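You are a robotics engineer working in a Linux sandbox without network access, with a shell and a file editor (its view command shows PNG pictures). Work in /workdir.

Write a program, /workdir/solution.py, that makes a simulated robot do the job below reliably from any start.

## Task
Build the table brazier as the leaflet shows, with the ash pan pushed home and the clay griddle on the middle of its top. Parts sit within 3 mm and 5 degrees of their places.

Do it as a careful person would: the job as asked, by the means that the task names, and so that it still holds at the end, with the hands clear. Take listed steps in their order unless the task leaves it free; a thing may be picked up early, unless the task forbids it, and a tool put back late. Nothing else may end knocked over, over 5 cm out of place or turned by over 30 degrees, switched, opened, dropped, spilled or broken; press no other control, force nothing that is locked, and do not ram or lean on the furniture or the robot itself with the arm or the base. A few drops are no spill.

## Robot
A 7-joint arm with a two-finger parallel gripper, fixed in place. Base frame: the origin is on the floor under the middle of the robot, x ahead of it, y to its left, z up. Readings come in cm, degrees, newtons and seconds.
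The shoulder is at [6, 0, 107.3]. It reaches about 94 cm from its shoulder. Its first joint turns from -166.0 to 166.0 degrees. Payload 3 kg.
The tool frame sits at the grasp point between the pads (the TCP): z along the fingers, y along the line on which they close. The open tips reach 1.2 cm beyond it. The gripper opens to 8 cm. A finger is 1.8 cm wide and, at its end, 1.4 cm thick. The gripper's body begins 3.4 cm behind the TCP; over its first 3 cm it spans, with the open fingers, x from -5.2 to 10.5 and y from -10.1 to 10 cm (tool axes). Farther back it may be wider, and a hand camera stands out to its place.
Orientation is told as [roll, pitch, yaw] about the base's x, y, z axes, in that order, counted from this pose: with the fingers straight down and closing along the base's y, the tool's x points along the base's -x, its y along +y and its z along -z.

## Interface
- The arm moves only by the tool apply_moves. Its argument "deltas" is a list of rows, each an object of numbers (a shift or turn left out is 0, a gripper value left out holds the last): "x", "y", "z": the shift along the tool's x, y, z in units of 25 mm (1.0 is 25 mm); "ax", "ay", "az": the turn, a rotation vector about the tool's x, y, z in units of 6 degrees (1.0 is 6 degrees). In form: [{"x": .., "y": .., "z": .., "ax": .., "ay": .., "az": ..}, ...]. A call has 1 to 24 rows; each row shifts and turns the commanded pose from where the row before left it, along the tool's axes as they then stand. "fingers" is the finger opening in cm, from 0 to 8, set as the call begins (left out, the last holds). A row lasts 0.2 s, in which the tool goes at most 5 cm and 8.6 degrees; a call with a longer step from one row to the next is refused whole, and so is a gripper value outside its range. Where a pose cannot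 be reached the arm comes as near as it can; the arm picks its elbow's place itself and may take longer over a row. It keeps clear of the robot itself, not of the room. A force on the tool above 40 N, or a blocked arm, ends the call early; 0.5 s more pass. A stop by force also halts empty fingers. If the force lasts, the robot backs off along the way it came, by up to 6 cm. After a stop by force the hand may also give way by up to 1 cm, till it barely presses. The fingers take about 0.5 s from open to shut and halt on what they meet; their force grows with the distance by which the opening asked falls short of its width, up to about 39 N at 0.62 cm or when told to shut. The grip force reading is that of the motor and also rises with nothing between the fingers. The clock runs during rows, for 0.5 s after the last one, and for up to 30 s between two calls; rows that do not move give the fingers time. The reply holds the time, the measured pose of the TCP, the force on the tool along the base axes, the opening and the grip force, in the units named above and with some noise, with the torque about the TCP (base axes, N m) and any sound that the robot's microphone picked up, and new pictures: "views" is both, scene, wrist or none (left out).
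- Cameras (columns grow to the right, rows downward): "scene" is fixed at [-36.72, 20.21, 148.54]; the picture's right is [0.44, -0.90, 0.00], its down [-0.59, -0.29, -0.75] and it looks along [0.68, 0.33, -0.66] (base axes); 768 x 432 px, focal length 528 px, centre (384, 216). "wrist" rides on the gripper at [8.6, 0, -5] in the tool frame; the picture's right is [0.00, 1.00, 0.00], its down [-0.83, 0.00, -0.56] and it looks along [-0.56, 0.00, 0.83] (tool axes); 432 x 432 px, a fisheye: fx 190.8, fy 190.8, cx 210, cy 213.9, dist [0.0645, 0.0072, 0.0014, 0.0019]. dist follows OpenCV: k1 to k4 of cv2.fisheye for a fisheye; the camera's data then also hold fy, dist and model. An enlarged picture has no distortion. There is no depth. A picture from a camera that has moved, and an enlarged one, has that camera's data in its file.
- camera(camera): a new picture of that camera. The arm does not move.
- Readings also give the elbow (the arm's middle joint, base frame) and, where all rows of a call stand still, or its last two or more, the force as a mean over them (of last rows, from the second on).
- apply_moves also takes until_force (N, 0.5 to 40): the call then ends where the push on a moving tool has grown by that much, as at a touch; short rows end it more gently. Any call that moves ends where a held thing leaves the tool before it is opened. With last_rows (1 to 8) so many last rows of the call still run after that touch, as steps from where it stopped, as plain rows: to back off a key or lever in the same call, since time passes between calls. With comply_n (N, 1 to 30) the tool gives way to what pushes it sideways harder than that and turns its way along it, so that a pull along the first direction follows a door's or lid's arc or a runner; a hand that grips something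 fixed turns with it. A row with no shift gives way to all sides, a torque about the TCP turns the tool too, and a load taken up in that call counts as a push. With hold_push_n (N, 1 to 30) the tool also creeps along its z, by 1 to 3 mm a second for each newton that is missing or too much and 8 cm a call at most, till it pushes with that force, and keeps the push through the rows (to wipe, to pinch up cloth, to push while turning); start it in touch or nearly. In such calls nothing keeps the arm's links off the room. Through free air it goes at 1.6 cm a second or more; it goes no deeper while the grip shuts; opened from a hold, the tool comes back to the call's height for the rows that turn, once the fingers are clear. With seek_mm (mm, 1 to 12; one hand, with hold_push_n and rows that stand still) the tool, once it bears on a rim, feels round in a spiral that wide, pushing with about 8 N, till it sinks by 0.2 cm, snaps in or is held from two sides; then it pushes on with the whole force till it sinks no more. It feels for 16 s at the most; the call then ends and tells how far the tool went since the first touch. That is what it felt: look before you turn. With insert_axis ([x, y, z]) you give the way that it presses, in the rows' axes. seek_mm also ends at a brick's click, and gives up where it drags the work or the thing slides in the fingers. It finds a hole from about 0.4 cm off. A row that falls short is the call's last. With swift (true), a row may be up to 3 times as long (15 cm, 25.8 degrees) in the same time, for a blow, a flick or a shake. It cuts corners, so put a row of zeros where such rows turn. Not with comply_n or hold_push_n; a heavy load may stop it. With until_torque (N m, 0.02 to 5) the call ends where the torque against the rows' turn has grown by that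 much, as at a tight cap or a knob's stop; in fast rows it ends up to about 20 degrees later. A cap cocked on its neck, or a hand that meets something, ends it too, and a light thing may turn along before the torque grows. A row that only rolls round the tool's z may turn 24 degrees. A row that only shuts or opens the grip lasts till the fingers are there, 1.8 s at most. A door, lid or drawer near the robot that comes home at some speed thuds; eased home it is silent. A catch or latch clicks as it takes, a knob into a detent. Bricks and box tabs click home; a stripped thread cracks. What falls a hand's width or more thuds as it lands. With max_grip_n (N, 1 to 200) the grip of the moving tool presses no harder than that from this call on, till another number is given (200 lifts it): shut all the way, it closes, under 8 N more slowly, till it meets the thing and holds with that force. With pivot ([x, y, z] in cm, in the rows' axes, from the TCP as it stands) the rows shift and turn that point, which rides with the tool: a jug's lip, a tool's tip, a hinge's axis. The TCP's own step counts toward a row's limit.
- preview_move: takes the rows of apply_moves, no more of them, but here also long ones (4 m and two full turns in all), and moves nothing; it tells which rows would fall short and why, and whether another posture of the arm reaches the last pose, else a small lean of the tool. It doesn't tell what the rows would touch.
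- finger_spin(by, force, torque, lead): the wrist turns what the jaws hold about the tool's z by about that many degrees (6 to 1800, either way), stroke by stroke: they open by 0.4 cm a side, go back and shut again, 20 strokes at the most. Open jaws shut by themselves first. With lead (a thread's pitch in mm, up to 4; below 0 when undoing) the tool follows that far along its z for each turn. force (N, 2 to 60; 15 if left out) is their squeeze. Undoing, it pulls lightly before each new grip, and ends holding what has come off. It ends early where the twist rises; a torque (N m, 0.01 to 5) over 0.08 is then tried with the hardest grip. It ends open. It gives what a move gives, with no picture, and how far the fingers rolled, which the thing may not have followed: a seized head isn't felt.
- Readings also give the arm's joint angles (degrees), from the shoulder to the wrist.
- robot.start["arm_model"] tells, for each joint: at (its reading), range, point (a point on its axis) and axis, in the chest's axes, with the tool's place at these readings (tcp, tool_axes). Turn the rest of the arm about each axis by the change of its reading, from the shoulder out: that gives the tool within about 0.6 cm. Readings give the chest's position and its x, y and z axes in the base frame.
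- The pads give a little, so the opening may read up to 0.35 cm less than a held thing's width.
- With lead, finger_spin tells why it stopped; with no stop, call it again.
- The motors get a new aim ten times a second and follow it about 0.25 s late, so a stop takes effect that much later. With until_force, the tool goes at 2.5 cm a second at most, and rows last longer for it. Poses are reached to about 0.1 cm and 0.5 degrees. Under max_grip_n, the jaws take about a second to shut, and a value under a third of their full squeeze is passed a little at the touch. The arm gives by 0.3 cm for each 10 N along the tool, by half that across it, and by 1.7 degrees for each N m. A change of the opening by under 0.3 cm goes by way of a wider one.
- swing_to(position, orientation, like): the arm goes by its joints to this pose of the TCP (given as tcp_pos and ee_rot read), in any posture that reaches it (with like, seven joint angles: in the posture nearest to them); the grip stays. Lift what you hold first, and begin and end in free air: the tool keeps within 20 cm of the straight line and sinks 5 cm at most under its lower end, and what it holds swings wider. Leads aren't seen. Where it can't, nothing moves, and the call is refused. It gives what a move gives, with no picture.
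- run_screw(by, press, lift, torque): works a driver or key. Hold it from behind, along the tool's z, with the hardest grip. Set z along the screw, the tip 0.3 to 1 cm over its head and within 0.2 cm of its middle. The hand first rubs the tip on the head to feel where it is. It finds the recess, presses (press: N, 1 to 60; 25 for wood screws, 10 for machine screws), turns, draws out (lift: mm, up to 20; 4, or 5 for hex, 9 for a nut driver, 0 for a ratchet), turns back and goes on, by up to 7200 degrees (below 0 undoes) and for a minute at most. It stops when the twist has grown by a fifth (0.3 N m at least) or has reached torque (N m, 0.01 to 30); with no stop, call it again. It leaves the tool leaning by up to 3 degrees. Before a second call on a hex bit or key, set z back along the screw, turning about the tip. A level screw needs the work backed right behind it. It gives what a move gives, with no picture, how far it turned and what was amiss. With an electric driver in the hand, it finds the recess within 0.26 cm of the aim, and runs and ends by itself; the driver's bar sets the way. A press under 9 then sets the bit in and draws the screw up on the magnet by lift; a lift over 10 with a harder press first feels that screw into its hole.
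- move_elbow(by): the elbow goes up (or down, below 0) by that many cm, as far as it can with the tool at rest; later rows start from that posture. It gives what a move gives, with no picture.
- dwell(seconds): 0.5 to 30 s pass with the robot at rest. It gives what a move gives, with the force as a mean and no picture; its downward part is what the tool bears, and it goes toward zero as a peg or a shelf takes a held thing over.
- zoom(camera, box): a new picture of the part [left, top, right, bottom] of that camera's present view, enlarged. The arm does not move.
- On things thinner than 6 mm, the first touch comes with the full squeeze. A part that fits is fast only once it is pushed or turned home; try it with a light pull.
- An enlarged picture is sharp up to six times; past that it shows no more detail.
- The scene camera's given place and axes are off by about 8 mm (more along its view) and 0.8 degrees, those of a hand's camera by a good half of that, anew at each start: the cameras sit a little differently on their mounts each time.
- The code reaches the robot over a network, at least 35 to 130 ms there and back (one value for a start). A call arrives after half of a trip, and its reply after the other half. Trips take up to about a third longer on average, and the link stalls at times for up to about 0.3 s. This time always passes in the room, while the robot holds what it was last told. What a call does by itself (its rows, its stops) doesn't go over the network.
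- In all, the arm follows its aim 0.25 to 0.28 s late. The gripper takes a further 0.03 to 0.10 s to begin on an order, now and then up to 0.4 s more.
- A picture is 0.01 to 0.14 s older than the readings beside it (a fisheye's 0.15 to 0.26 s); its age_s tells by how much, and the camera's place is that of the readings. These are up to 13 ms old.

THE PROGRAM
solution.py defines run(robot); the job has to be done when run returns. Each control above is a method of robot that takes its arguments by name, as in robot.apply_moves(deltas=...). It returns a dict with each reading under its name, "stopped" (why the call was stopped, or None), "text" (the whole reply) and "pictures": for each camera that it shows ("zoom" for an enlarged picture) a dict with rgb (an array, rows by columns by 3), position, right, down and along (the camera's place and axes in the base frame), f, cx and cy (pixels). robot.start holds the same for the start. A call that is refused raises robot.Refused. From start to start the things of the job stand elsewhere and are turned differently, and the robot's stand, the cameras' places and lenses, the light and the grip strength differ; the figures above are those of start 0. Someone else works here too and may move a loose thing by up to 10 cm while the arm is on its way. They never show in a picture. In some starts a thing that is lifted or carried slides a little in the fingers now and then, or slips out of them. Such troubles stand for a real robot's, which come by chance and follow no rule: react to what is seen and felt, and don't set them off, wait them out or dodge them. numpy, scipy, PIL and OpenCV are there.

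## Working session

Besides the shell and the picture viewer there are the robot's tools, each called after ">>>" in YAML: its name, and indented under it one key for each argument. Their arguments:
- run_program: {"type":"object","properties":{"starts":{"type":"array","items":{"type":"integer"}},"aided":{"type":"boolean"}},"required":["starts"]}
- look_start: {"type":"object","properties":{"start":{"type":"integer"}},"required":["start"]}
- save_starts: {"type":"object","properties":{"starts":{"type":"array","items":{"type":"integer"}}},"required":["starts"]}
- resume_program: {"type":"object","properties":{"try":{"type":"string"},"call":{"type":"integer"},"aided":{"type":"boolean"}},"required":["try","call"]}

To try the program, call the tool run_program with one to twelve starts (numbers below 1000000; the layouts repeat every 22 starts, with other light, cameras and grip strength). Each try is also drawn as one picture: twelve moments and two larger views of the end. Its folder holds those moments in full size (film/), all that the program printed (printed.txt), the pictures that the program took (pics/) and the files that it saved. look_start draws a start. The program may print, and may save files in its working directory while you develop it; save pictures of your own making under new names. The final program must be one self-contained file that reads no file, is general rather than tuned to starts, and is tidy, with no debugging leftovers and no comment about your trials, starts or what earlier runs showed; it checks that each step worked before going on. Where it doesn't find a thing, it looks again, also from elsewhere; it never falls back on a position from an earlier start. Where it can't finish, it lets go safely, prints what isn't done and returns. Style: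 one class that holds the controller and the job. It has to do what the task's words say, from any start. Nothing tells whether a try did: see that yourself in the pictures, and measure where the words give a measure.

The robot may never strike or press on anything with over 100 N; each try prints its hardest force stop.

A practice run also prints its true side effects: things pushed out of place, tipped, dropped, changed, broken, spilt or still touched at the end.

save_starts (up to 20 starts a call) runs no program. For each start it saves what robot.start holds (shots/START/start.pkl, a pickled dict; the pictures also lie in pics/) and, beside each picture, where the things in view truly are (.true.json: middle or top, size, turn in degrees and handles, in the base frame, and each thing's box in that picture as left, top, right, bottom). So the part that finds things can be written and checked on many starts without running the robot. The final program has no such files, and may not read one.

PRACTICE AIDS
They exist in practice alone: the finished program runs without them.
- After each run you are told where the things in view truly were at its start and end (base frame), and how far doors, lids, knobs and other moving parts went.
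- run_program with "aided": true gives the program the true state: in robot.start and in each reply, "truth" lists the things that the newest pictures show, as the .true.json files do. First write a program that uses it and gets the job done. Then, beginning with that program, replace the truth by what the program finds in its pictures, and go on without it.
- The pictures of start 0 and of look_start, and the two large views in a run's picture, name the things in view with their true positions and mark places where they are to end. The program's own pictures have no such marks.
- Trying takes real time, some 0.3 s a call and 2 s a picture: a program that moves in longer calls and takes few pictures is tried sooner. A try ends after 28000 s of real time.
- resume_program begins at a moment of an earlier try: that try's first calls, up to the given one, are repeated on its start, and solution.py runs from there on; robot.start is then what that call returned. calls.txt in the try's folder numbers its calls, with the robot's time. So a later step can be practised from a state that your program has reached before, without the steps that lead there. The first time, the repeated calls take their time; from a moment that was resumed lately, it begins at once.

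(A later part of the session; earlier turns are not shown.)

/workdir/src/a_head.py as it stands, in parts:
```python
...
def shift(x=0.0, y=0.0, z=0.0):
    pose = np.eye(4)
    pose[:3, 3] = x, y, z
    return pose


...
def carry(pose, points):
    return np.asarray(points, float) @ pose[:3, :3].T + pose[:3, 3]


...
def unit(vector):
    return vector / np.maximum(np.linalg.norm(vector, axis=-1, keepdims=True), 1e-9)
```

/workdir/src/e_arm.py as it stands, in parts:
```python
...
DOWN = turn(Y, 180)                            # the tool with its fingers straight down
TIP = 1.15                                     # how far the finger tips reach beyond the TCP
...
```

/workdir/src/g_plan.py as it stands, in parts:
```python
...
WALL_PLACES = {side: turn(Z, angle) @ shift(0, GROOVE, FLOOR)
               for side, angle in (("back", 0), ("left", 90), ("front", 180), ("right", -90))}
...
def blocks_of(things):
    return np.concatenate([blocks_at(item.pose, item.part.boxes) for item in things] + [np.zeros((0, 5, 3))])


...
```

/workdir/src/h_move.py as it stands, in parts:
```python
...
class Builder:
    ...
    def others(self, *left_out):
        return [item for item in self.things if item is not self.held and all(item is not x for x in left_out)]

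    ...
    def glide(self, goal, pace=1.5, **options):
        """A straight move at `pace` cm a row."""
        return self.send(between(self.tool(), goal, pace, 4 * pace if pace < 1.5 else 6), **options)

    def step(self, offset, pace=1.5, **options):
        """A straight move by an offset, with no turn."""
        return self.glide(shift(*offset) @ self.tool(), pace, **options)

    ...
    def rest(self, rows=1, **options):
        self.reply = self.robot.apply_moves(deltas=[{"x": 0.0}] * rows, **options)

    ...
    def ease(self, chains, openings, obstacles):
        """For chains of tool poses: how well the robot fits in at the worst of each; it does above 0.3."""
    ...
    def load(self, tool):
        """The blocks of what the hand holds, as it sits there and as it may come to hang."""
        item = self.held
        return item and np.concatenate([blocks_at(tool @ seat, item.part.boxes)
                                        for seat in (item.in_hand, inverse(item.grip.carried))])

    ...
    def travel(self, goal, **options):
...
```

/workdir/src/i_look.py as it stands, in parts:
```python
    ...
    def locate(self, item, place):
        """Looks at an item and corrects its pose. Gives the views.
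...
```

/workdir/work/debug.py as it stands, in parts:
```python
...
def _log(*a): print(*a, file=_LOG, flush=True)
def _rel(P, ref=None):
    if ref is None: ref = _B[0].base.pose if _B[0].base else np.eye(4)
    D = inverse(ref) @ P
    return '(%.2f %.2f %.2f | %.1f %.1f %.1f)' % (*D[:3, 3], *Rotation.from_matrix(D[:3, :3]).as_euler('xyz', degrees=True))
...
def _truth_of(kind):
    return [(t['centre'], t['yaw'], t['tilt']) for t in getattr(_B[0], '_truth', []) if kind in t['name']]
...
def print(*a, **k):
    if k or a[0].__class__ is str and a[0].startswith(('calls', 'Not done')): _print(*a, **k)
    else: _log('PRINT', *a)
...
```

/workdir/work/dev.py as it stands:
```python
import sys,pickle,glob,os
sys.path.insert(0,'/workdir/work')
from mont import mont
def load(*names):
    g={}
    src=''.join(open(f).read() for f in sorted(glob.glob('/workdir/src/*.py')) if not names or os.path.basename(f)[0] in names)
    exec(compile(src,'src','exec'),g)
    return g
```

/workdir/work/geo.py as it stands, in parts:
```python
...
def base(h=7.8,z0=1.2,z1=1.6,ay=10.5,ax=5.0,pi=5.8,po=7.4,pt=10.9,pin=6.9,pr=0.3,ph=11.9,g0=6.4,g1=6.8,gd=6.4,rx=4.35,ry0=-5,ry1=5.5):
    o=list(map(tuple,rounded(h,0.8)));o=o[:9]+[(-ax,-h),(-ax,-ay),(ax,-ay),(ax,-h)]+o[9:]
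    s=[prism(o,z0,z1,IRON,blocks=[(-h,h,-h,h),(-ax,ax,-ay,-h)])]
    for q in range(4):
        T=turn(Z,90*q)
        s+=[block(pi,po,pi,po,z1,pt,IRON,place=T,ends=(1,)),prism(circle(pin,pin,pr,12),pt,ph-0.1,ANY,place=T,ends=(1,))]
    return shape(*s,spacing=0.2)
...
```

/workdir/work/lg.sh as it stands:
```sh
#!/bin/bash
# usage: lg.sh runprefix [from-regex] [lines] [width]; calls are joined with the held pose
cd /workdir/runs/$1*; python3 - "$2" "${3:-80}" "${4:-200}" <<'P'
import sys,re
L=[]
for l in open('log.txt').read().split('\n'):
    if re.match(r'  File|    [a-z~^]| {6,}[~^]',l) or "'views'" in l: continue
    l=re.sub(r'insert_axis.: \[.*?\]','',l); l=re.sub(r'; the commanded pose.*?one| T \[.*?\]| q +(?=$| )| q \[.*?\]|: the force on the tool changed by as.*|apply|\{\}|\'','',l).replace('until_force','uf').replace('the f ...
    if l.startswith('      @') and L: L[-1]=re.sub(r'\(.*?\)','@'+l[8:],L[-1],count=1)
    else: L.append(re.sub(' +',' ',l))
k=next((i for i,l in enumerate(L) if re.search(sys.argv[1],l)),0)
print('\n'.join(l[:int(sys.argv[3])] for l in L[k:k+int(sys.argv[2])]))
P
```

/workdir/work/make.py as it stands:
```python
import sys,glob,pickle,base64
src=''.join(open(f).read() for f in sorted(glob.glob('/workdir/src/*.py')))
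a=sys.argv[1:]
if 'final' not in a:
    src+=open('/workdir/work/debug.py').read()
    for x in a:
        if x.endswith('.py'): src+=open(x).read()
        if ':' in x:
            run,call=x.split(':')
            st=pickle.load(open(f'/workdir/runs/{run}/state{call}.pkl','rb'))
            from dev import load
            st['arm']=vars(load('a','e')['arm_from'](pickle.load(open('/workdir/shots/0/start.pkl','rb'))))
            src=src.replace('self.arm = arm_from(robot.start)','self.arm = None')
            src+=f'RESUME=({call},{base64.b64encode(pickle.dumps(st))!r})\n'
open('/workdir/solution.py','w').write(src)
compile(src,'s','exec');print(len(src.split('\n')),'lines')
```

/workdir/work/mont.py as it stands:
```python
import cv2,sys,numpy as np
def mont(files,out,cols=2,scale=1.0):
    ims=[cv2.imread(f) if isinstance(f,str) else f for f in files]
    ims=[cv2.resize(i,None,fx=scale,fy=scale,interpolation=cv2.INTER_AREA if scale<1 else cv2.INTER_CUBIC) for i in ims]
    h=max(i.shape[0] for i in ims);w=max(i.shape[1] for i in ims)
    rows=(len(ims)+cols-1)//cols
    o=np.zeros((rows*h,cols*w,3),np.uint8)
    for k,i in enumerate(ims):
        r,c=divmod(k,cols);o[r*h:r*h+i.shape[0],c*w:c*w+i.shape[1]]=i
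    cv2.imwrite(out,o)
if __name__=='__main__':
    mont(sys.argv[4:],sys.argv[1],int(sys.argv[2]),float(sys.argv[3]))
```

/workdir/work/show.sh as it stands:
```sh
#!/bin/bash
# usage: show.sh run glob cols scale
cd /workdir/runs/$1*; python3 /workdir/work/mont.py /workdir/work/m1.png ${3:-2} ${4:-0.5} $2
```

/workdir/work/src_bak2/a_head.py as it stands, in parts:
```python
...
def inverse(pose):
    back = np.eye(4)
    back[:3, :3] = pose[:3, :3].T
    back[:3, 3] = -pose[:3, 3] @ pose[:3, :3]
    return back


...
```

```bash
cd /workdir/work; ./lg.sh 051_start301 'INSTALL draught' 70 190
```

```text
INSTALL draught wall call 106 cpu 56
ROUND call 106
 #107 t227.0 9 (16.89 -13.35 18.24 | 0.1 -4.9 50.7) F [-0.6, -0.2, -0.4] w 6.85 0.0 
REMEASURE draught wall True (17.31 -12.56 0.84 | -1.2 0.0 173.2) change (0.07 -0.09 -0.00 | -0.7 0.0 0.0) err [-0.1 -0.1 -0.1] tilt 1/2 d015_re_draught_wall
TAKE draught wall (-0.00 0.00 6.65 | 0.0 -0.0 0.0) open 1.3 scoop 0 short 0.0
 #110 t233.9 17 {fingers: 1.3} (17.11 -12.59 13.61 | -1.2 -0.1 173.1) F [0.4, 0.1, 0.5] w 1.32 0.2 
REMEASURE draught wall True (17.32 -12.53 0.84 | -1.5 0.0 173.2) change (-0.00 -0.04 0.00 | -0.3 -0.0 -0.0) err [-0.1 -0.1 -0.1] tilt 2/2 d016_re_draught_wall
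 #113 t237.2 3 {uf: 6} (17.18 -12.48 9.92 | -1.6 0.2 173.6) F [0.5, 0.6, -0.1] w 1.32 0.0
 #114 t239.2 7 {uf: 5} (17.36 -12.75 7.57 | -1.6 0.2 173.5) F [-0.2, 0.0, 0.1] w 1.32 0.0 
 #115 t240.8 4 {fingers: 0.0} (17.36 -12.73 7.59 | -1.7 0.3 173.5) F [0.7, 0.29, 0.14] w 0.23 20.2
 #116 t242.8 7 {uf: 15} @(17.37 -12.66 3.77 | -1.6 0.0 173.5) F [-0.8, -1.2, -1.7] w 0.23 21.0 
 #117 t244.0 3 (17.41 -12.78 10.50 | -1.6 0.3 173.5) F [-0.06, 0.05, -1.54] w 0.23 20.1
 #118 t246.8 16 (15.30 -1.94 20.36 | -1.4 0.0 174.2) F [-1.8, 2.6, 1.3] w 0.0 15.6 STOP 10: the held thing left the tool 
RAISE in travel the draught wall slipped out of the fingers
PRINT the draught wall slipped out of the fingers
 #119 t249.0 5 {uf: 10, fingers: 1.5} (15.43 -2.01 24.22 | -1.4 0.2 174.1) F [-0.6, -0.5, -1.1] w 1.52 0.0
AGAIN call 119
 #120 t253.0 16 (17.36 1.68 23.40 | -0.2 19.9 58.7) F [-0.5, -0.5, -0.1] w 1.52 0.0 
 #122 t256.7 11 (11.20 -1.02 23.34 | -0.0 -4.7 -11.2) F [-0.2, -0.2, -0.7] w 1.52 0.1 
 #124 t262.1 19 (17.69 -5.07 23.19 | -0.2 -4.9 129.2) F [0.6, -0.2, -0.1] w 1.52 0.0 
 BASE (0.01 -0.05 -0.02 | 0.0 -0.0 -0.1) 0.83/1794
REMEASURE rack True (18.05 -6.75 0.06 | -0.0 0.0 -6.4) change (0.02 -0.18 -0.00 | 0.0 0.0 0.4) err [-0. -0.1 -0.1] tilt 0/0 d017_re_rack
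REMEASURE ash pan True (38.12 -13.76 0.06 | -0.0 0.0 2.4) change (0.30 -0.17 -0.00 | 0.0 -0.0 1.9) err [ 0.5 -0.8 -0.1] tilt 0/0 d018_re_ash_pan
FOUND draught wall 0.88 (17.05 -4.14 3.64 | 111.8 -0.1 173.5) fallen True placed False err [-0.1 -0.2 -0. ] tilt 112/114 d019_again
ROUND call 125
 #126 t274.9 22 (16.68 0.57 15.09 | 0.1 -4.9 -31.9) F [0.3, 0.4, -0.2] w 1.52 0.0 
 #129 t279.3 13 (17.00 -0.71 15.06 | -0.1 -5.1 58.3) F [0.0, -0.6, -0.4] w 1.52 0.0 
REMEASURE draught wall True (17.04 -3.91 3.77 | 113.5 -0.1 173.6) change (0.04 0.20 0.15 | 1.7 0.1 -0.0) err [-0. -0.1 -0. ] tilt 113/114 d020_re_draught_wall
SLIDE draught wall (17.08 2.55 2.91 | 0.0 -0.0 165.0) [ 1. 3.9 -0. ] 
 #132 t300.9 15 {fingers: 0.0} (17.22 2.66 8.84 | 0.0 -0.0 165.0) F [0.7, 0.3, -0.1] w 0.0 16.6 
REMEASURE draught wall True (17.05 -3.91 3.75 | 113.5 -0.1 173.5) change (-0.01 -0.01 0.01 | 0.0 -0.0 0.0) err [-0. -0.1 -0.1] tilt 114/114 d021_re_draught_wall
 #135 t304.9 7 {uf: 5} (17.02 2.61 3.58 | 0.0 -0.0 165.3) F [0.4, 0.2, 0.8] w 0.0 16.4 
 #136 t307.2 24 {uf: 4} (16.92 2.66 3.02 | 0.0 -0.0 165.3) F [0.6, 0.0, 0.1] w 0.0 16.3 STOP 8
 #137 t308.4 3 {hold_push_n: 7, } (16.95 2.73 2.88 | 0.0 0.1 165.3) F [-0.3, 0.33, 5.43] w 0.0 16.7
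 #138 t311.0 10 {hold_push_n: 7, } (17.87 6.47 2.12 | 0.1 -0.0 165.3) F [-0.4, 0.3, -0.7] w 0.0 16.4 
 #139 t313.2 4 {uf: 10} (17.88 6.51 6.13 | 0.0 -0.0 165.3) F [-0.4, 0.1, -0.6] w 0.0 16.5
ROUND call 139
 #140 t319.1 24 (17.70 4.89 15.00 | -2.1 -3.9 -3.1) F [-0.8, -0.1, -0.2] w 0.0 16.4 
 #141 t320.5 4 (17.65 4.63 15.07 | 0.2 -4.7 -30.8) F [0.1, 0.3, -0.3] w 0.0 16.3
 #144 t324.0 9 (14.73 1.93 14.36 | -0.2 -20.1 29.1) F [0.8, 0.4, -0.1] w 0.0 16.7 
REMEASURE draught wall True (17.96 -0.79 1.41 | 98.1 -0.3 173.5) change (-0.04 -2.43 0.30 | -15.5 0.1 0.1) err [-0. -0. 0.1] tilt 98/97 d022_re_draught_wall
TAKE draught wall (2.50 1.50 6.00 | -90.0 0.0 0.0) open 7.4 scoop 0 short 0.0
 #147 t343.8 22 {fingers: 7.4} (16.07 5.66 8.06 | 8.3 -0.6 173.7) F [-0.5, -0.8, 1.0] w 7.36 0.1 
REMEASURE draught wall True (17.95 -0.83 1.25 | 96.9 0.0 173.5) change (-0.00 -0.16 -0.02 | -1.1 -0.1 -0.3) err [-0. -0.1 0. ] tilt 97/97 d023_re_draught_wall
 #150 t347.0 3 {uf: 6} (16.25 5.76 4.54 | 7.2 0.3 173.7) F [0.1, -0.6, 0.4] w 7.36 0.1
 #151 t349.0 7 {uf: 5} (16.24 5.77 1.96 | 7.1 0.3 173.7) F [-0.4, -0.1, 1.4] w 7.36 0.1 
 #152 t350.2 8 {uf: 3} (16.23 5.74 1.94 | 6.9 0.3 173.6) F [-0.2, -0.3, 0.7] w 7.36 0.0 STOP 3
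 #153 t352.0 4 {fingers: 0.0} (16.21 5.74 1.93 | 6.9 0.3 173.6) F [0.07, -0.13, 0.16] w 0.02 14.4
RAISE in take the fingers did not get the draught wall
PRINT the fingers did not get the draught wall
 #154 t354.2 6 {uf: 10, fingers: 1.52} (16.12 5.63 6.04 | 6.9 0.3 173.6) F [0.2, -0.2, 0.3] w 1.47 0.1
ROUND call 154
 #155 t360.3 24 (17.41 4.54 13.62 | -3.6 -3.0 4.4) F [0.8, 0.0, -0.5] w 1.47 0.1 
 #156 t361.9 5 (17.64 4.31 13.72 | -0.0 -5.0 -31.0) F [-0.4, -0.2, -0.4] w 1.47 0.1
 #159 t367.6 20 (17.21 5.79 13.59 | 0.3 9.8 119.6) F [0.3, -0.2, -0.3] w 1.47 0.1 
REMEASURE draught wall True (17.95 -0.81 1.33 | 98.0 -0.0 173.4) change (0.01 0.08 0.01 | 1.1 -0.1 0.0) err [-0. -0. -0.] tilt 98/97 d024_re_draught_wall
TAKE draught wall (-2.50 1.50 6.00 | 90.0 0.0 180.0) open 7.4 scoop 0 short 0.0
 #162 t389.8 17 {fingers: 7.4} (21.16 5.15 7.92 | -8.0 0.0 -6.8) F [0.6, 0.0, 0.6] w 7.42 0.0 
REMEASURE draught wall True (17.92 -0.81 1.31 | 97.8 0.0 173.5) change (0.02 -0.02 -0.00 | -0.2 0.1 -0.0) err [-0. -0. -0.] tilt 98/97 d025_re_draught_wall
 #165 t393.1 3 {uf: 6} (21.04 5.23 4.48 | -7.7 -0.3 -6.6) F [0.9, -0.8, 0.0] w 7.42 0.0
 #166 t395.1 7 {uf: 5} (21.05 4.97 2.12 | -7.7 -0.3 -6.6) F [-0.4, 0.1, -0.3] w 7.42 0.0 
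 #167 t396.8 10 {uf: 3} (21.17 5.04 2.03 | -7.6 -0.3 -6.6) F [-0.1, -0.7, 1.5] w 7.42 0.1 STOP 5
 #168 t398.6 4 {fingers: 0.0} (21.15 5.03 2.03 | -7.9 -0.1 -6.6) F [-0.15, -0.15, 0.05] w 0.01 17.0
RAISE in take the fingers did not get the draught wall
PRINT the fingers did not get the draught wall
 #169 t400.8 5 {uf: 10, fingers: 1.51} (21.11 4.94 5.99 | -7.9 -0.1 -6.6) F [-0.4, -0.1, -0.7] w 1.49 0.0
ROUND call 169
 #170 t402.8 5 (17.73 4.15 13.80 | 0.1 -5.1 -30.7) F [0.5, -0.1, 0.6] w 1.49 0.1
 #173 t408.0 17 (18.29 6.18 13.49 | -0.1 10.1 89.1) F [-0.4, -0.1, -0.6] w 1.49 0.1 
REMEASURE draught wall True (17.93 -0.82 1.33 | 97.4 -0.2 173.6) change (-0.01 0.02 -0.01 | -0.4 0.1 0.2) err [-0. -0. 0.] tilt 97/97 d026_re_draught_wall
```

```bash
cd /workdir/runs/051_start301; ls | tr '\n' ' ' | cut -c1-1500; cd /workdir/work; ./show.sh 051_start301 'd02[23]*.jpg' 1 0.5
```

```text
calls.txt d001_spot.jpg d001_spot.pkl d002_re_pierced_wall.jpg d002_re_pierced_wall.pkl d003_re_pierced_wall.jpg d003_re_pierced_wall.pkl d004_sight_pierced_wall.jpg d004_sight_pierced_wall.pkl d005_re_pierced_wall.jpg d005_re_pierced_wall.pkl d006_re_handle_wall.jpg d006_re_handle_wall.pkl d007_re_handle_wall.jpg d007_re_handle_wall.pkl d008_sight_handle_wall.jpg d008_sight_handle_wall.pkl d009_re_handle_wall.jpg d009_re_handle_wall.pkl d010_re_handle_wall.jpg d010_re_handle_wall.pkl d011_re_handle_wall.jpg d011_re_handle_wall.pkl d012_sight_handle_wall.jpg d012_sight_handle_wall.pkl d013_sight_handle_wall.jpg d013_sight_handle_wall.pkl d014_re_handle_wall.jpg d014_re_handle_wall.pkl d015_re_draught_wall.jpg d015_re_draught_wall.pkl d016_re_draught_wall.jpg d016_re_draught_wall.pkl d017_re_rack.jpg d017_re_rack.pkl d018_re_ash_pan.jpg d018_re_ash_pan.pkl d019_again.jpg d019_again.pkl d020_re_draught_wall.jpg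 d020_re_draught_wall.pkl d021_re_draught_wall.jpg d021_re_draught_wall.pkl d022_re_draught_wall.jpg d022_re_draught_wall.pkl d023_re_draught_wall.jpg d023_re_draught_wall.pkl d024_re_draught_wall.jpg d024_re_draught_wall.pkl d025_re_draught_wall.jpg d025_re_draught_wall.pkl d026_re_draught_wall.jpg d026_re_draught_wall.pkl d027_re_draught_wall.jpg d027_re_draught_wall.pkl d028_re_draught_wall.jpg d028_re_draught_wall.pkl d029_re_draught_wall.jpg d029_re_draught_wall.pkl d030_re_draught_wall.jpg d030_re_draught_wall.pkl d031_re_draught_wall.jpg d031_re_draught_wall.pkl d0
```

View /workdir/work/m1.png

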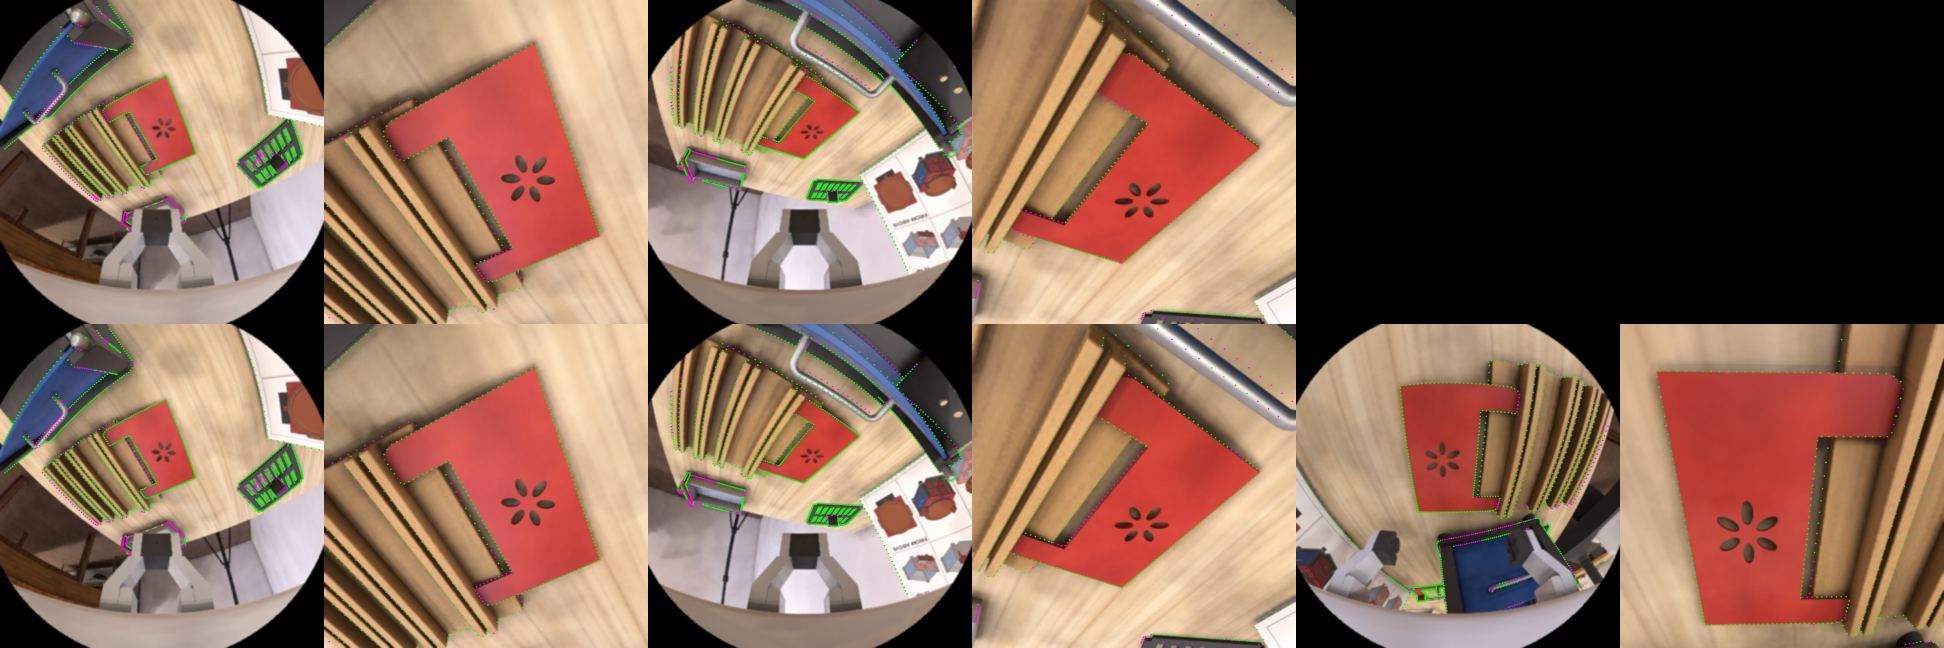

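```bash
cd /workdir/runs; ls -d *404* *start8 *206* *_start30 2>/dev/null; cd /workdir/work; ./lg.sh 046_start404 'SPOT' 14 150; ./lg.sh 046_start404 'INSTALL handle' 30 170; ls /workdir/runs/046_start404/*.jpg | head -12
```

```text
008_start8
037_start206
041_start404
046_start404
047_start404
048_start404
049_start404
050_start404
SPOT d001_spot missing [] 
 base 0.90 (0.00 0.00 0.00 | 0.0 0.0 -0.0) 
 leaflet 0.00 (3.00 20.28 0.51 | 60.1 0.1 -0.0) 
 pot frame 0.89 (-22.20 10.32 -0.01 | 0.0 -0.0 -1.9) 
 griddle 0.84 (-20.49 -8.43 -0.00 | -0.0 0.0 174.8) 
 draught wall 0.69 (18.26 -12.16 0.80 | 0.4 -0.0 2.6) 
 handle wall 0.82 (24.38 4.95 1.91 | 91.3 -4.5 -111.2) 
 handle wall 0.80 (9.80 11.46 1.74 | 90.2 4.2 87.6) 
 pierced wall 0.86 (18.14 -8.90 0.80 | -0.4 -0.0 2.4) 
 rack 0.83 (18.02 -6.09 -0.00 | 0.0 -0.0 2.4) 
 grate 0.91 (34.71 19.29 -0.00 | -0.0 -0.0 91.7) 
 ash pan 0.74 (36.81 -3.33 -0.00 | 0.0 -0.0 12.5)
INSTALL pierced wall call 20 cpu 29
ROUND call 20
INSTALL handle wall call 46 cpu 34
ROUND call 46
 #47 t105.5 12 (21.98 5.02 15.03 | 0.2 10.0 -39.2) F [-0.1, 1.0, 0.3] w 1.32 0.2 
REMEASURE handle wall True (24.33 4.98 2.00 | 91.5 -3.7 -111.0) change (-0.02 0.07 0.03 | 0.1 0.2 -0.8) err [-0. 0. 0.1] tilt 91/92 d006_re_handle_wall
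REMEASURE handle wall True (9.74 11.43 1.78 | 90.6 2.4 87.6) change (-0.01 0.02 -0.04 | 0.4 0.0 1.9) err [ 0. -0.1 0. ] tilt 91/90 d007_re_handle_wall
SLIDE handle wall (18.54 6.96 4.95 | -0.0 5.0 135.0) [ 4. -0. -0.] 
 #50 t118.3 23 {fingers: 0.0} (18.53 7.01 10.91 | -0.2 5.3 134.9) F [0.9, 0.1, 0.6] w 0.0 17.9 
REMEASURE handle wall True (24.32 4.94 1.98 | 91.7 -3.7 -111.0) change (0.03 -0.02 -0.00 | 0.2 -0.0 -0.0) err [-0. -0. 0.] tilt 92/92 d008_re_handle_wall
 #53 t122.2 7 {uf: 5} (18.46 6.93 5.44 | 0.1 5.2 135.1) F [0.3, 0.2, 0.5] w 0.0 17.6 
 #54 t124.6 12 {uf: 4} (18.48 6.95 4.94 | 0.1 5.2 135.1) F [0.1, -0.5, 0.9] w 0.0 17.6 STOP 9
 #55 t125.8 3 {hold_push_n: 7, } (18.51 6.97 4.91 | -0.0 5.1 135.1) F [-0.99, -1.86, 6.54] w 0.0 17.3
 #56 t128.4 10 {hold_push_n: 7, } (22.50 6.94 4.22 | 0.1 5.1 135.1) F [1.0, 0.5, -0.2] w 0.0 17.9 
 #57 t130.6 4 {uf: 10} (22.44 6.95 8.26 | 0.1 5.2 135.1) F [-1.6, 0.1, 0.4] w 0.0 17.3
ROUND call 57
 #58 t136.7 24 (13.40 11.82 14.93 | 0.2 -5.1 -33.0) F [1.1, -0.2, 0.0] w 0.0 17.1 
REMEASURE handle wall True (11.76 10.41 1.46 | 90.0 0.3 96.4) change (-0.92 -0.33 2.07 | -0.6 8.8 2.0) err [ 0.1 -0.1 -0.1] tilt 90/89 d009_re_handle_wall
REMEASURE handle wall False (28.34 4.93 1.98 | 91.7 -3.7 -111.0) change (-0.00 -0.00 0.00 | -0.0 0.0 0.0) err [ 1.5 -0.6 0.3] tilt 92/92 d010_re_handle_wall
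SLIDE handle wall (18.52 11.18 4.51 | 0.0 -0.0 -0.0) [-4. 0. 0.] 
 #61 t145.1 6 {fingers: 0.0} (18.47 11.22 10.58 | 0.2 -0.0 0.2) F [0.1, -0.3, 0.1] w 0.0 17.8
REMEASURE handle wall True (11.71 10.41 1.55 | 90.3 -0.3 96.6) change (0.00 0.08 -0.05 | 0.3 0.2 0.6) err [ 0.1 -0.1 0. ] tilt 90/89 d011_re_handle_wall
 #64 t148.9 7 {uf: 5} (18.45 11.23 5.10 | 0.6 0.1 0.1) F [0.7, -0.9, -0.8] w 0.0 17.9 
 #65 t151.1 11 {uf: 4} (18.41 11.19 4.64 | 0.6 0.1 0.1) F [-0.3, -0.5, 1.0] w 0.0 17.5 STOP 8
 #66 t152.3 3 {hold_push_n: 7, } (18.42 11.24 4.63 | 0.7 0.1 0.1) F [-1.68, -2.64, 6.07] w 0.0 17.4
 #67 t155.1 11 {hold_push_n: 7, } (14.73 11.30 4.61 | 0.8 -0.3 0.1) F [2.7, 0.1, 6.1] w 0.0 17.7 
 #68 t157.3 4 {uf: 10} (14.44 11.20 8.16 | 0.6 0.1 0.1) F [0.3, -0.2, 0.2] w 0.0 17.4
ROUND call 68
 #69 t159.9 7 (23.45 7.29 15.07 | 0.1 -5.1 -41.6) F [-0.4, 0.6, -0.3] w 0.0 18.0 
REMEASURE handle wall True (24.01 6.92 1.63 | 91.6 -0.2 -98.4) change (-0.32 -0.19 4.77 | -0.1 12.5 -3.9) err [ 0. -0. -0.] tilt 92/92 d012_re_handle_wall
 #72 t164.3 3 (18.80 8.25 14.77 | 0.2 -5.1 -38.4) F [-0.7, -0.6, -0.3] w 0.0 17.7
REMEASURE handle wall True (24.01 6.91 1.62 | 91.5 -0.2 -98.4) change (0.01 -0.02 -0.01 | -0.0 0.0 0.1) err [ 0. -0. -0.] tilt 92/92 d013_re_handle_wall
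/workdir/runs/046_start404/d001_spot.jpg
/workdir/runs/046_start404/d002_re_pierced_wall.jpg
/workdir/runs/046_start404/d003_re_pierced_wall.jpg
/workdir/runs/046_start404/d004_sight_pierced_wall.jpg
/workdir/runs/046_start404/d005_re_pierced_wall.jpg
/workdir/runs/046_start404/d006_re_handle_wall.jpg
/workdir/runs/046_start404/d007_re_handle_wall.jpg
/workdir/runs/046_start404/d008_re_handle_wall.jpg
/workdir/runs/046_start404/d009_re_handle_wall.jpg
/workdir/runs/046_start404/d010_re_handle_wall.jpg
/workdir/runs/046_start404/d011_re_handle_wall.jpg
/workdir/runs/046_start404/d012_re_handle_wall.jpg
```

>>> look_start:
  start: 8

```text
t: 0.0
tcp_pos: [42.29, 36.34, 101.99]
ee_rot: [0.0, 0.0, 0.0]
ft_force: [-0.3, -0.2, -0.2]
wrist_torque: [0.04, -0.03, -0.01]
grip_width: 8.01
grasp_force: 0.1
joint angles: [44.4, -2.3, 0.6, 129.4, 0.0, 53.0, 45.1]
elbow: [10.77, 4.98, 138.77]
chest position: [-0.01, 0.0, 107.3]
chest axes: [[1.0, -0.0002, 0.0], [0.0002, 1.0, 0.0], [0.0, 0.0, 1.0]]
pictures: runs/052_start8/pics/000_scene.png, runs/052_start8/pics/000_wrist.png
```

```bash
cd /workdir/work; python3 - <<'P'
import pickle,cv2,numpy as np
ims=[]
for n in ('d006_re_handle_wall','d008_re_handle_wall','d011_re_handle_wall','d013_re_handle_wall'):
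    v,_=pickle.load(open(f'/workdir/runs/046_start404/{n}.pkl','rb'))
    z=[x for x in v if x['dist'] is None][-1]
    ims.append(cv2.resize(z['rgb'][...,::-1],(640,640),interpolation=cv2.INTER_CUBIC))
cv2.imwrite('m1.png',np.vstack([np.hstack(ims[:2]),np.hstack(ims[2:])]))
P
```

```text
(no output)
```

View /workdir/work/m1.png

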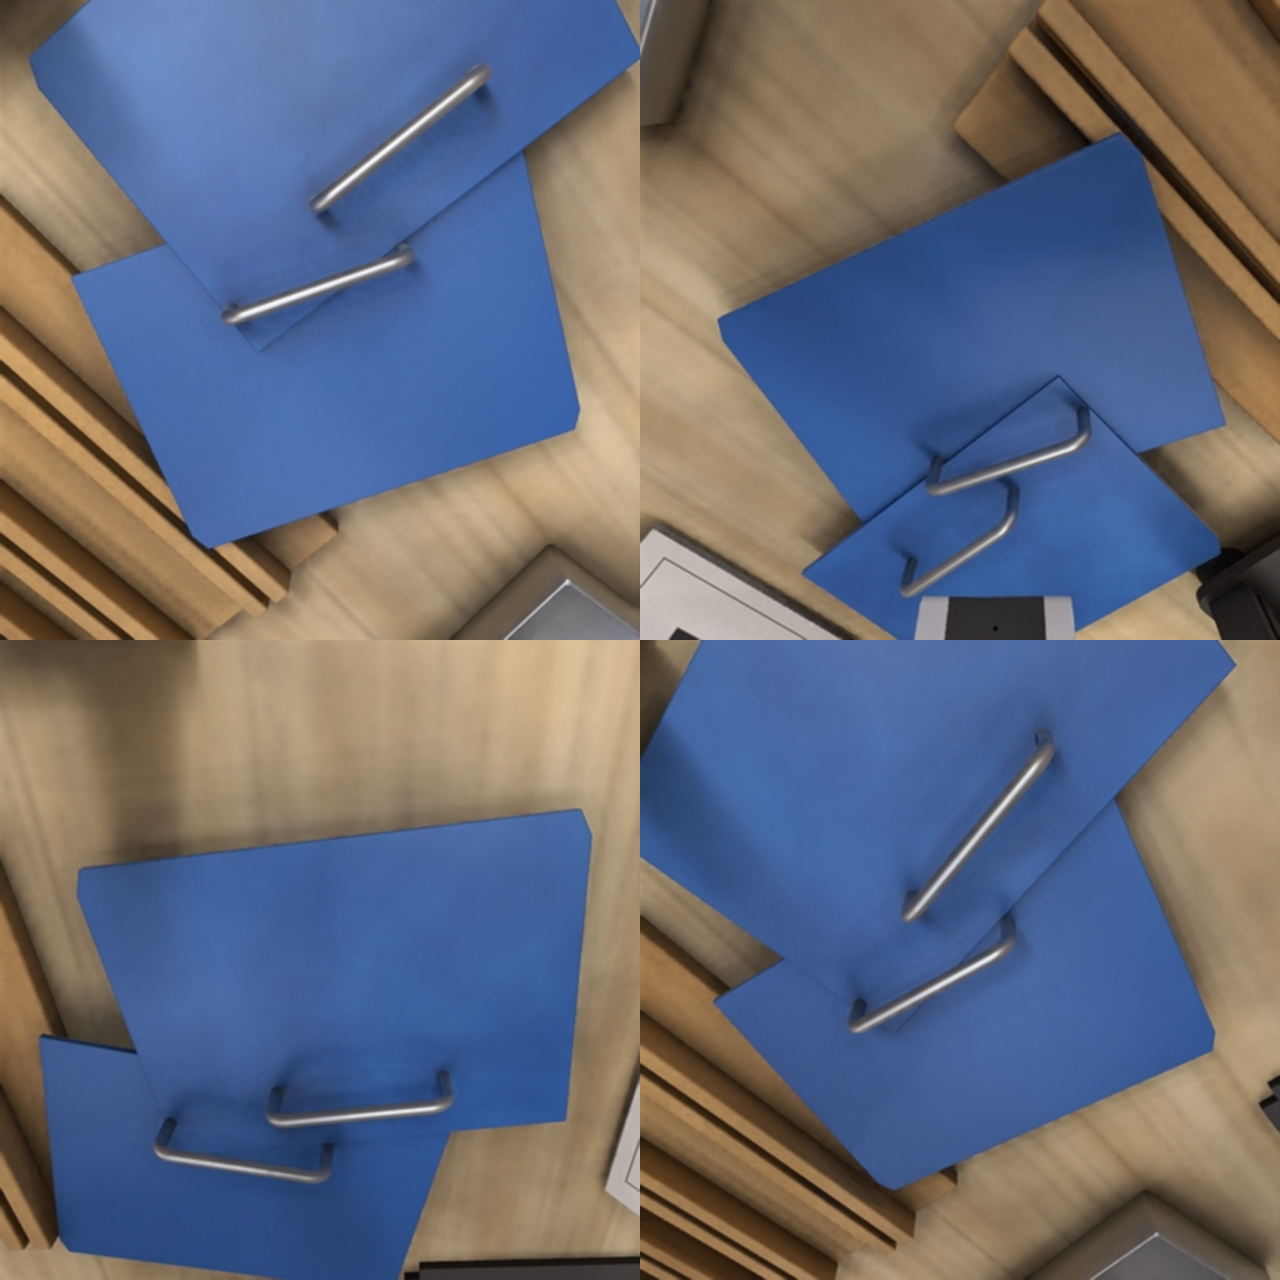

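```bash
cd /workdir/work; cat xspread.py; cat off.py; python3 - <<'P'
import pickle,glob,numpy as np
from scipy.spatial.transform import Rotation as R
for f in sorted(glob.glob('/workdir/runs/046_start404/d0*handle_wall.pkl'))[:12]+sorted(glob.glob('/workdir/runs/037_start206/d00[6-9]*handle_wall.pkl')):
    _,st=pickle.load(open(f,'rb'))
    w=[t['pose'] for t in st['things'] if t['kind']=='handle wall']
    if len(w)<2: continue
    L,U=w
    D=np.linalg.inv(U)@L
    posts=[(D@[x,0,6.8,1])[:3].round(2) for x in (-2.5,2.5)]
    print(f[-34:-4],posts,R.from_matrix(D[:3,:3]).as_euler('yxz',degrees=True).round(1))
P
```

```text
def EXPERIMENT(b):
    B = b.base.pose
    it, other = sorted((t for t in b.things if t.kind == 'handle wall'), key=lambda t: (inverse(B) @ t.pose)[0, 3])
    b.locate(other, WALL_PLACES['right'])
    side = np.sign(carry(inverse(other.pose) @ it.pose, (0, 0, 0))[0] + 0.0)
    corner = min((carry(inverse(other.pose) @ it.pose, (x, 0, 9)) for x in (6.3, -6.3)), key=np.linalg.norm); _log('CORNER', corner)
    poses = [other.pose @ shift(0.65 * corner[0], 0.5 + TIP, 8.7) @ turn(X, -90 + 8) @ turn(Z, k) @ DOWN for k in (0, 180)]
    m = b.ease([[p] for p in poses], 0, blocks_of(b.others(it, other))); _log('M', m, _rel(poses[0] @ DOWN), [carry(poses[0], (0, y, TIP)).round(2) for y in (1.4, -1.4)])
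    p = poses[int(np.argmax(m))]
    b.travel(shift(z=4) @ p, fingers=0.0)
    b.glide(shift(z=0.6) @ p, 0.6, until_force=6, views='wrist')
    b.step(-1.5 * Z, 0.1, until_force=5)
    b.bear([b.tool()] * 8, 28, views='wrist')
    for w in (1.0, 2.0, 3.5):
        b.bear([b.tool()] * 6, 28, fingers=w, views='wrist'); _log('TRUTH', _truth_of('handle'))
    b.step(5 * Z, 1.0, views='wrist'); _log('TRUTH', _truth_of('handle'))
import sys,glob,pickle,time,re,numpy as np
from dev import load
M=load(); globals().update({k:v for k,v in M.items() if not k.startswith('__')})
START=pickle.load(open('/workdir/shots/0/start.pkl','rb'))
def rel(D): return '(%.2f %.2f %.2f | %.1f %.1f %.1f)' % (*D[:3, 3], *Rotation.from_matrix(D[:3, :3]).as_euler('xyz', degrees=True))
def builder(f):
    d=pickle.load(open(glob.glob(f)[0],'rb')); views,st=d if isinstance(d,tuple) else ([],d)
    views=[Record(**dict(v,rgb=v['rgb'].astype(np.float32))) for v in views]
    b=Builder(Record(start=START)); vars(b).update(st['rest']); b.lenses=st['lenses']; b.bias=np.eye(4)
    b.things=[Record(part=(FALLEN if t.get('fallen') else SHAPES)[t['kind']], **{k:(Record(**v) if isinstance(v,dict) else v) for k,v in t.items()}) for t in st['things']]
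    for t in b.things: t.fallen=getattr(t,'fallen',False)
    b.base=b.things[0]; b.table.pose=st.get('table',b.base.pose@shift(y=-18.9)); b.held=next((t for t,h in zip(b.things,st['held']) if h),None)
    for k,p in STEPS[:len(b.done)]: b.base.part=joined(b.base.part,SHAPES[k],p)
    if views: put(b,views[0].hand[0],5.15)
    return b,views
def put(b,T,w=8):
    b.reply={'tcp_pos':T[:3,3],'ee_rot':Rotation.from_matrix((T@DOWN)[:3,:3]).as_euler('xyz',degrees=True),'grip_width':w,'joint angles':np.degrees(postures(b.arm,T)[0][0])}
6_start404/d006_re_handle_wall [array([-1.32, -0.16,  9.16]), array([-6.06, -0.19,  7.57])] [161.5  -0.4   0.3]
6_start404/d007_re_handle_wall [array([-1.32, -0.07,  9.2 ]), array([-6.06,  0.04,  7.6 ])] [161.4  -0.8  -1.6]
6_start404/d008_re_handle_wall [array([-1.35, -0.12,  9.19]), array([-6.09, -0.01,  7.6 ])] [161.4  -1.   -1.6]
6_start404/d009_re_handle_wall [array([-1.96,  0.15, 10.98]), array([-6.39,  0.45,  8.68])] [152.7   0.2  -3.7]
6_start404/d010_re_handle_wall [array([-1.96,  0.15, 10.98]), array([-6.39,  0.45,  8.68])] [152.7   0.2  -3.7]
6_start404/d011_re_handle_wall [array([-1.99,  0.14, 11.02]), array([-6.41,  0.48,  8.71])] [ 1.525e+02 -1.000e-01 -4.400e+00]
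6_start404/d012_re_handle_wall [array([-1.23, -0.05,  9.54]), array([-6.06, -0.02,  8.25])] [165.   -1.8  -0.9]
6_start404/d013_re_handle_wall [array([-1.24, -0.06,  9.54]), array([-6.07, -0.02,  8.25])] [165.   -1.7  -1. ]
6_start404/d014_re_handle_wall [array([-1.39, -0.17,  9.23]), array([-6.12, -0.13,  7.62])] [161.2  -0.5  -0.6]
6_start404/d015_re_handle_wall [array([-1.39, -0.16,  9.21]), array([-6.13, -0.13,  7.61])] [161.3  -0.6  -0.6]
6_start404/d016_re_handle_wall [array([-0.7 , -0.27, 14.43]), array([-5.53, -0.22, 13.16])] [165.2  -0.5  -0.7]
6_start404/d017_re_handle_wall [array([-0.7 , -0.27, 14.43]), array([-5.53, -0.22, 13.16])] [165.2  -0.5  -0.7]
```

```bash
cd /workdir/runs; for r in 008_start8 037_start206 041_start404; do echo $r; ls $r | grep state | tr '\n' ' '; grep -m2 -o 'w 0\.[0-9]* [0-9][0-9]\.[0-9]' $r/log.txt; done; grep -n 'def lies' -A8 /workdir/src/*.py | cut -c1-170 | head -30; grep -n 'def hand_boxes' -B12 -A14 /workdir/src/e_arm.py | cut -c1-170
```

```text
008_start8
037_start206
state20.pkl state28.pkl state35.pkl state45.pkl state76.pkl state88.pkl w 0.22 42.0
w 0.2 41.7
041_start404
state100.pkl state115.pkl state121.pkl state134.pkl state144.pkl state148.pkl state152.pkl state156.pkl state160.pkl state164.pkl state168.pkl state172.pkl state20.pkl state49.pkl state52.pkl state63.pkl state72.pkl state83.pkl state89.pkl w 0.23 24.3
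w 0.23 24.0
/workdir/src/f_find.py:34:def lies(item):
/workdir/src/f_find.py-35-    return item.kind.endswith("wall") and slant(item.pose[:3, 2]) > 30
/workdir/src/f_find.py-36-
/workdir/src/f_find.py-37-
/workdir/src/f_find.py:38:def lies_flat(item):
/workdir/src/f_find.py-39-    return abs(item.pose[2, 1]) > 0.9
/workdir/src/f_find.py-40-
/workdir/src/f_find.py-41-
/workdir/src/f_find.py-42-def screens_of(things, *left_out):
/workdir/src/f_find.py-43-    return [(other.pose, other.part.boxes) for other in things if all(other is not item for item in left_out)]
/workdir/src/f_find.py-44-
/workdir/src/f_find.py-45-
/workdir/src/f_find.py-46-def settled(views, item, reaches, screens):
1-# ---------------------------------------------------------------- arm and hand
2-
3-DOWN = turn(Y, 180)                            # the tool with its fingers straight down
4-TIP = 1.15                                     # how far the finger tips reach beyond the TCP
5-CAMERA_MOUNT = shift(8.62, 0, -5.04) @ turn(Y, -34.27) @ turn(Z, 90)
6-HAND = np.array([[(-2.3, -10.2, -6), (2.3, 10.2, -3.4)], [(-3.1, -10.2, -10.5), (3.1, 10.2, -6)],
7-                 [(-5.3, -1.8, -8.8), (-2, 1.8, -3.9)], [(6.9, -1.4, -9), (10.6, 1.4, -4.6)],
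8-                 [(3, -0.7, -10.2), (7, 0.7, -6.5)], [(-4.5, -9.5, -15), (4.5, 10.2, -10.5)]])
9-
10-
11:def hand_boxes(opening):
12-    """The hand's body and fingers in the tool frame."""
13-    finger = np.array([[(-0.9, 0, -0.6), (0.9, 1.4, TIP)], [(-1, 0.4, -1.4), (1, 1.9, -0.6)],
14-                       [(-1.05, 0.4, -3.4), (1.05, 2.5, -1.4)]]) + opening / 2 * Y
15-    return np.concatenate([HAND, finger, np.sort(finger * (1, -1, 1), axis=1)])
16-
17-
18-def blocks_at(pose, boxes):
19-    """Boxes as rows of centre, three axes and half sizes."""
20-    rows = np.empty((len(boxes), 5, 3))
21-    rows[:, 0], rows[:, 1:4], rows[:, 4] = carry(pose, boxes.mean(1)), pose[:3, :3].T, np.ptp(boxes, axis=1) / 2
22-    return rows
23-
24-
25-def clearance(these, those):grep: 008_start8/log.txt: No such file or directory
```

```bash
cd /workdir/work; cat > xpinch.py <<'P'
def EXPERIMENT(b):
    B = b.base.pose
    it, other = sorted((t for t in b.things if t.kind == 'handle wall'), key=lambda t: (inverse(B) @ t.pose)[0, 3])
    b.locate(other, WALL_PLACES['right'])
    U = it.pose
    p1, p2 = carry(U, (-2.7, 0.25, 6.8)), carry(U, (2.35, -0.6, 10.2))
    d = unit(p2 - p1); poses = []
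    for s in (1, -1):
        y = s * d; z = unit(-Z + (Z @ y) * y); P = np.eye(4); P[:3, :3] = np.c_[np.cross(y, z), y, z]; P[:3, 3] = (p1 + p2) / 2 - TIP * z
        poses.append(P)
    m = b.ease([[p] for p in poses], 7.6, blocks_of(b.others(it, other))); _log('M', m, _rel(poses[0] @ DOWN))
    p = poses[int(np.argmax(m))]
    b.travel(shift(z=4) @ p, fingers=7.6)
    b.glide(shift(z=0.6) @ p, 0.6, until_force=6, views='wrist')
    b.step(-1.0 * Z, 0.1, until_force=4)
    b.rest(10, fingers=0.0, views='wrist'); _log('TRUTH', _truth_of('handle'))
    for _ in range(3):
        b.rest(24, views='wrist'); _log('TRUTH', _truth_of('handle'))
    b.rest(4, fingers=7.6)
    b.step(5 * Z, 1.0, views='wrist'); _log('TRUTH', _truth_of('handle'))
    b.locate(other, WALL_PLACES['right'])
P
python3 make.py 037_start206:45 xpinch.py
```

```text
2184 lines
```

>>> resume_program:
  try: "037_start206"
  call: 45
  aided: true

```text
start 206: the program ran to its end; ended at 173 s after 17 calls; force stops 0; side effects: none; picture: runs/053_start206/film.png
truly, at the start (base frame, cm): pierced wall middle [46.6, 36.6, 79.3], turned 2.0 degrees; handle wall middle [42.8, 56.7, 75.9], turned 88.0 degrees; handle wall middle [48.7, 52.0, 76.0], turned -111.0 degrees; draught wall middle [46.8, 33.3, 79.3], turned 2.0 degrees; ash pan middle [64.5, 46.7, 75.7], turned 12.0 degrees; fire grate middle [63.3, 64.9, 75.5], turned 92.0 degrees; pot frame middle [6.2, 55.9, 75.0], turned 178.0 degrees; clay griddle middle [8.0, 37.1, 75.5], turned 175.0 degrees; wall rack middle [46.5, 39.4, 75.1], turned 2.0 degrees; brazier base middle [28.5, 44.1, 79.9], turned 0.0 degrees
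truly, at the end (base frame, cm): pierced wall middle [46.6, 36.6, 79.3], turned 2.0 degrees; handle wall middle [43.1, 57.1, 75.9], turned 82.0 degrees; handle wall middle [48.6, 51.8, 76.0], turned -116.0 degrees; draught wall middle [46.8, 33.3, 79.3], turned 2.0 degrees; ash pan middle [64.5, 46.7, 75.7], turned 12.0 degrees; fire grate middle [63.3, 64.9, 75.5], turned 92.0 degrees; pot frame middle [6.2, 55.9, 75.0], turned 178.0 degrees; clay griddle middle [8.0, 37.1, 75.5], turned 175.0 degrees; wall rack middle [46.5, 39.4, 75.1], turned 2.0 degrees; brazier base middle [28.5, 44.1, 79.9], turned 0.0 degrees; brazier leaflet middle [31.5, 75.4, 87.3], turned 0.0 degrees
calls 62 t 172.5 real 60 cpu 8
```

```bash
cd /workdir/work; ./lg.sh 053 '' 40 170; ls /workdir/runs/053*/pics | tr '\n' ' '
```

```text
 #47 t129.9 24 (19.78 4.00 15.22 | -1.9 -1.1 -3.9) F [0.7, -1.0, 0.2] w 2.82 0.0 
 #48 t131.6 5 (19.40 7.04 14.96 | -0.2 -4.9 -39.4) F [-0.3, -0.2, 0.4] w 2.82 0.1
REMEASURE handle wall True (24.37 4.95 1.97 | 91.2 -4.2 -111.1) change (-0.04 0.05 0.01 | 0.4 -0.1 -0.3) err [-0.1 0.1 0. ] tilt 91/92 d001_re_handle_wall
REMEASURE handle wall True (9.78 11.42 1.77 | 90.5 3.1 87.7) change (-0.03 0.04 -0.02 | 0.2 0.1 1.0) err [-0.1 0.1 -0. ] tilt 90/90 d002_re_handle_wall
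M [1.13436573 1.13436573] (18.39 11.06 2.66 | -10.8 -0.0 -36.5)
 #51 t137.6 4 {fingers: 7.6} (18.47 10.95 6.71 | -10.6 -0.3 -36.3) F [0.4, 0.5, -0.3] w 7.62 0.0
 #53 t142.4 10 {uf: 4} (18.47 11.05 2.57 | -10.6 -0.3 -36.3) F [0.2, 1.1, -0.1] w 7.63 0.2 STOP 10
TRUTH [([43.1, 57.1, 75.9], 82.0, 91), ([48.6, 51.8, 76.0], -117.0, 92)]
TRUTH [([43.1, 57.1, 75.9], 82.0, 91), ([48.6, 51.8, 76.0], -117.0, 92)]
TRUTH [([43.1, 57.1, 75.9], 82.0, 91), ([48.6, 51.8, 76.0], -116.0, 92)]
TRUTH [([43.1, 57.2, 75.9], 82.0, 91), ([48.6, 51.8, 76.0], -116.0, 92)]
 #58 t168.1 4 {fingers: 7.6} (18.45 11.02 2.60 | -10.4 -0.2 -36.6) F [-0.12, 0.14, 0.63] w 7.59 0.0
TRUTH [([43.1, 57.1, 75.9], 82.0, 90), ([48.6, 51.8, 76.0], -116.0, 92)]
 #60 t171.7 4 (19.59 7.18 15.08 | -0.2 -4.9 -38.9) F [-0.5, 0.0, 0.6] w 7.59 0.1
REMEASURE handle wall True (24.09 4.34 2.04 | 91.5 -3.8 -116.2) change (0.68 0.02 0.04 | -0.0 -5.0 -0.2) err [-0.1 0.1 0.1] tilt 91/92 d003_re_handle_wall
REMEASURE handle wall True (10.13 12.24 1.77 | 90.2 3.2 82.5) change (0.83 0.05 0.32 | -0.0 -5.2 -0.1) err [-0. 0.1 0. ] tilt 90/90 d004_re_handle_wall

059_scene.json 059_scene.png 063_wrist.json 063_wrist.png 064_zoom.json 064_zoom.png 066_wrist.json 066_wrist.png 069_wrist.json 069_wrist.png 071_wrist.json 071_wrist.png 072_wrist.json 072_wrist.png 074_wrist.json 074_wrist.png 076_wrist.json 076_wrist.png 079_wrist.json 079_wrist.png 080_zoom.json 080_zoom.png 
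```

```bash
cd /workdir/work; grep -E '#5[4-7]' /workdir/runs/053*/log.txt | cut -c1-170; ./show.sh 053 'pics/0[67][69124]_wrist.png' 3 1.0
```

```text
   #54 t150.0 apply10 {'fingers': 0.0, 'views': 'wrist'} (18.53 11.07 2.70 | -10.5 -0.2 -36.6) F [-0.09, -0.4, 2.56] T [0.0, 0.01, -0.06] w 6.11 41.9 q [50, 56, 5, 75, -5
   #55 t155.5 apply24 {'views': 'wrist'} (18.52 11.08 2.70 | -10.4 -0.2 -36.6) F [-0.02, 0.02, 2.48] T [0.02, 0.03, -0.04] w 6.03 42.2 q [50, 56, 5, 75, -5, 59, 93]  
   #56 t160.9 apply24 {'views': 'wrist'} (18.52 11.08 2.70 | -10.4 -0.2 -36.6) F [0.04, 0.26, 2.56] T [0.01, 0.05, -0.03] w 6.06 41.9 q [50, 56, 5, 75, -5, 59, 93]  
   #57 t166.4 apply24 {'views': 'wrist'} (18.52 11.08 2.70 | -10.4 -0.2 -36.6) F [0.02, 0.24, 2.43] T [0.0, 0.01, -0.04] w 6.02 42.2 q [50, 56, 5, 75, -5, 59, 93]  
```

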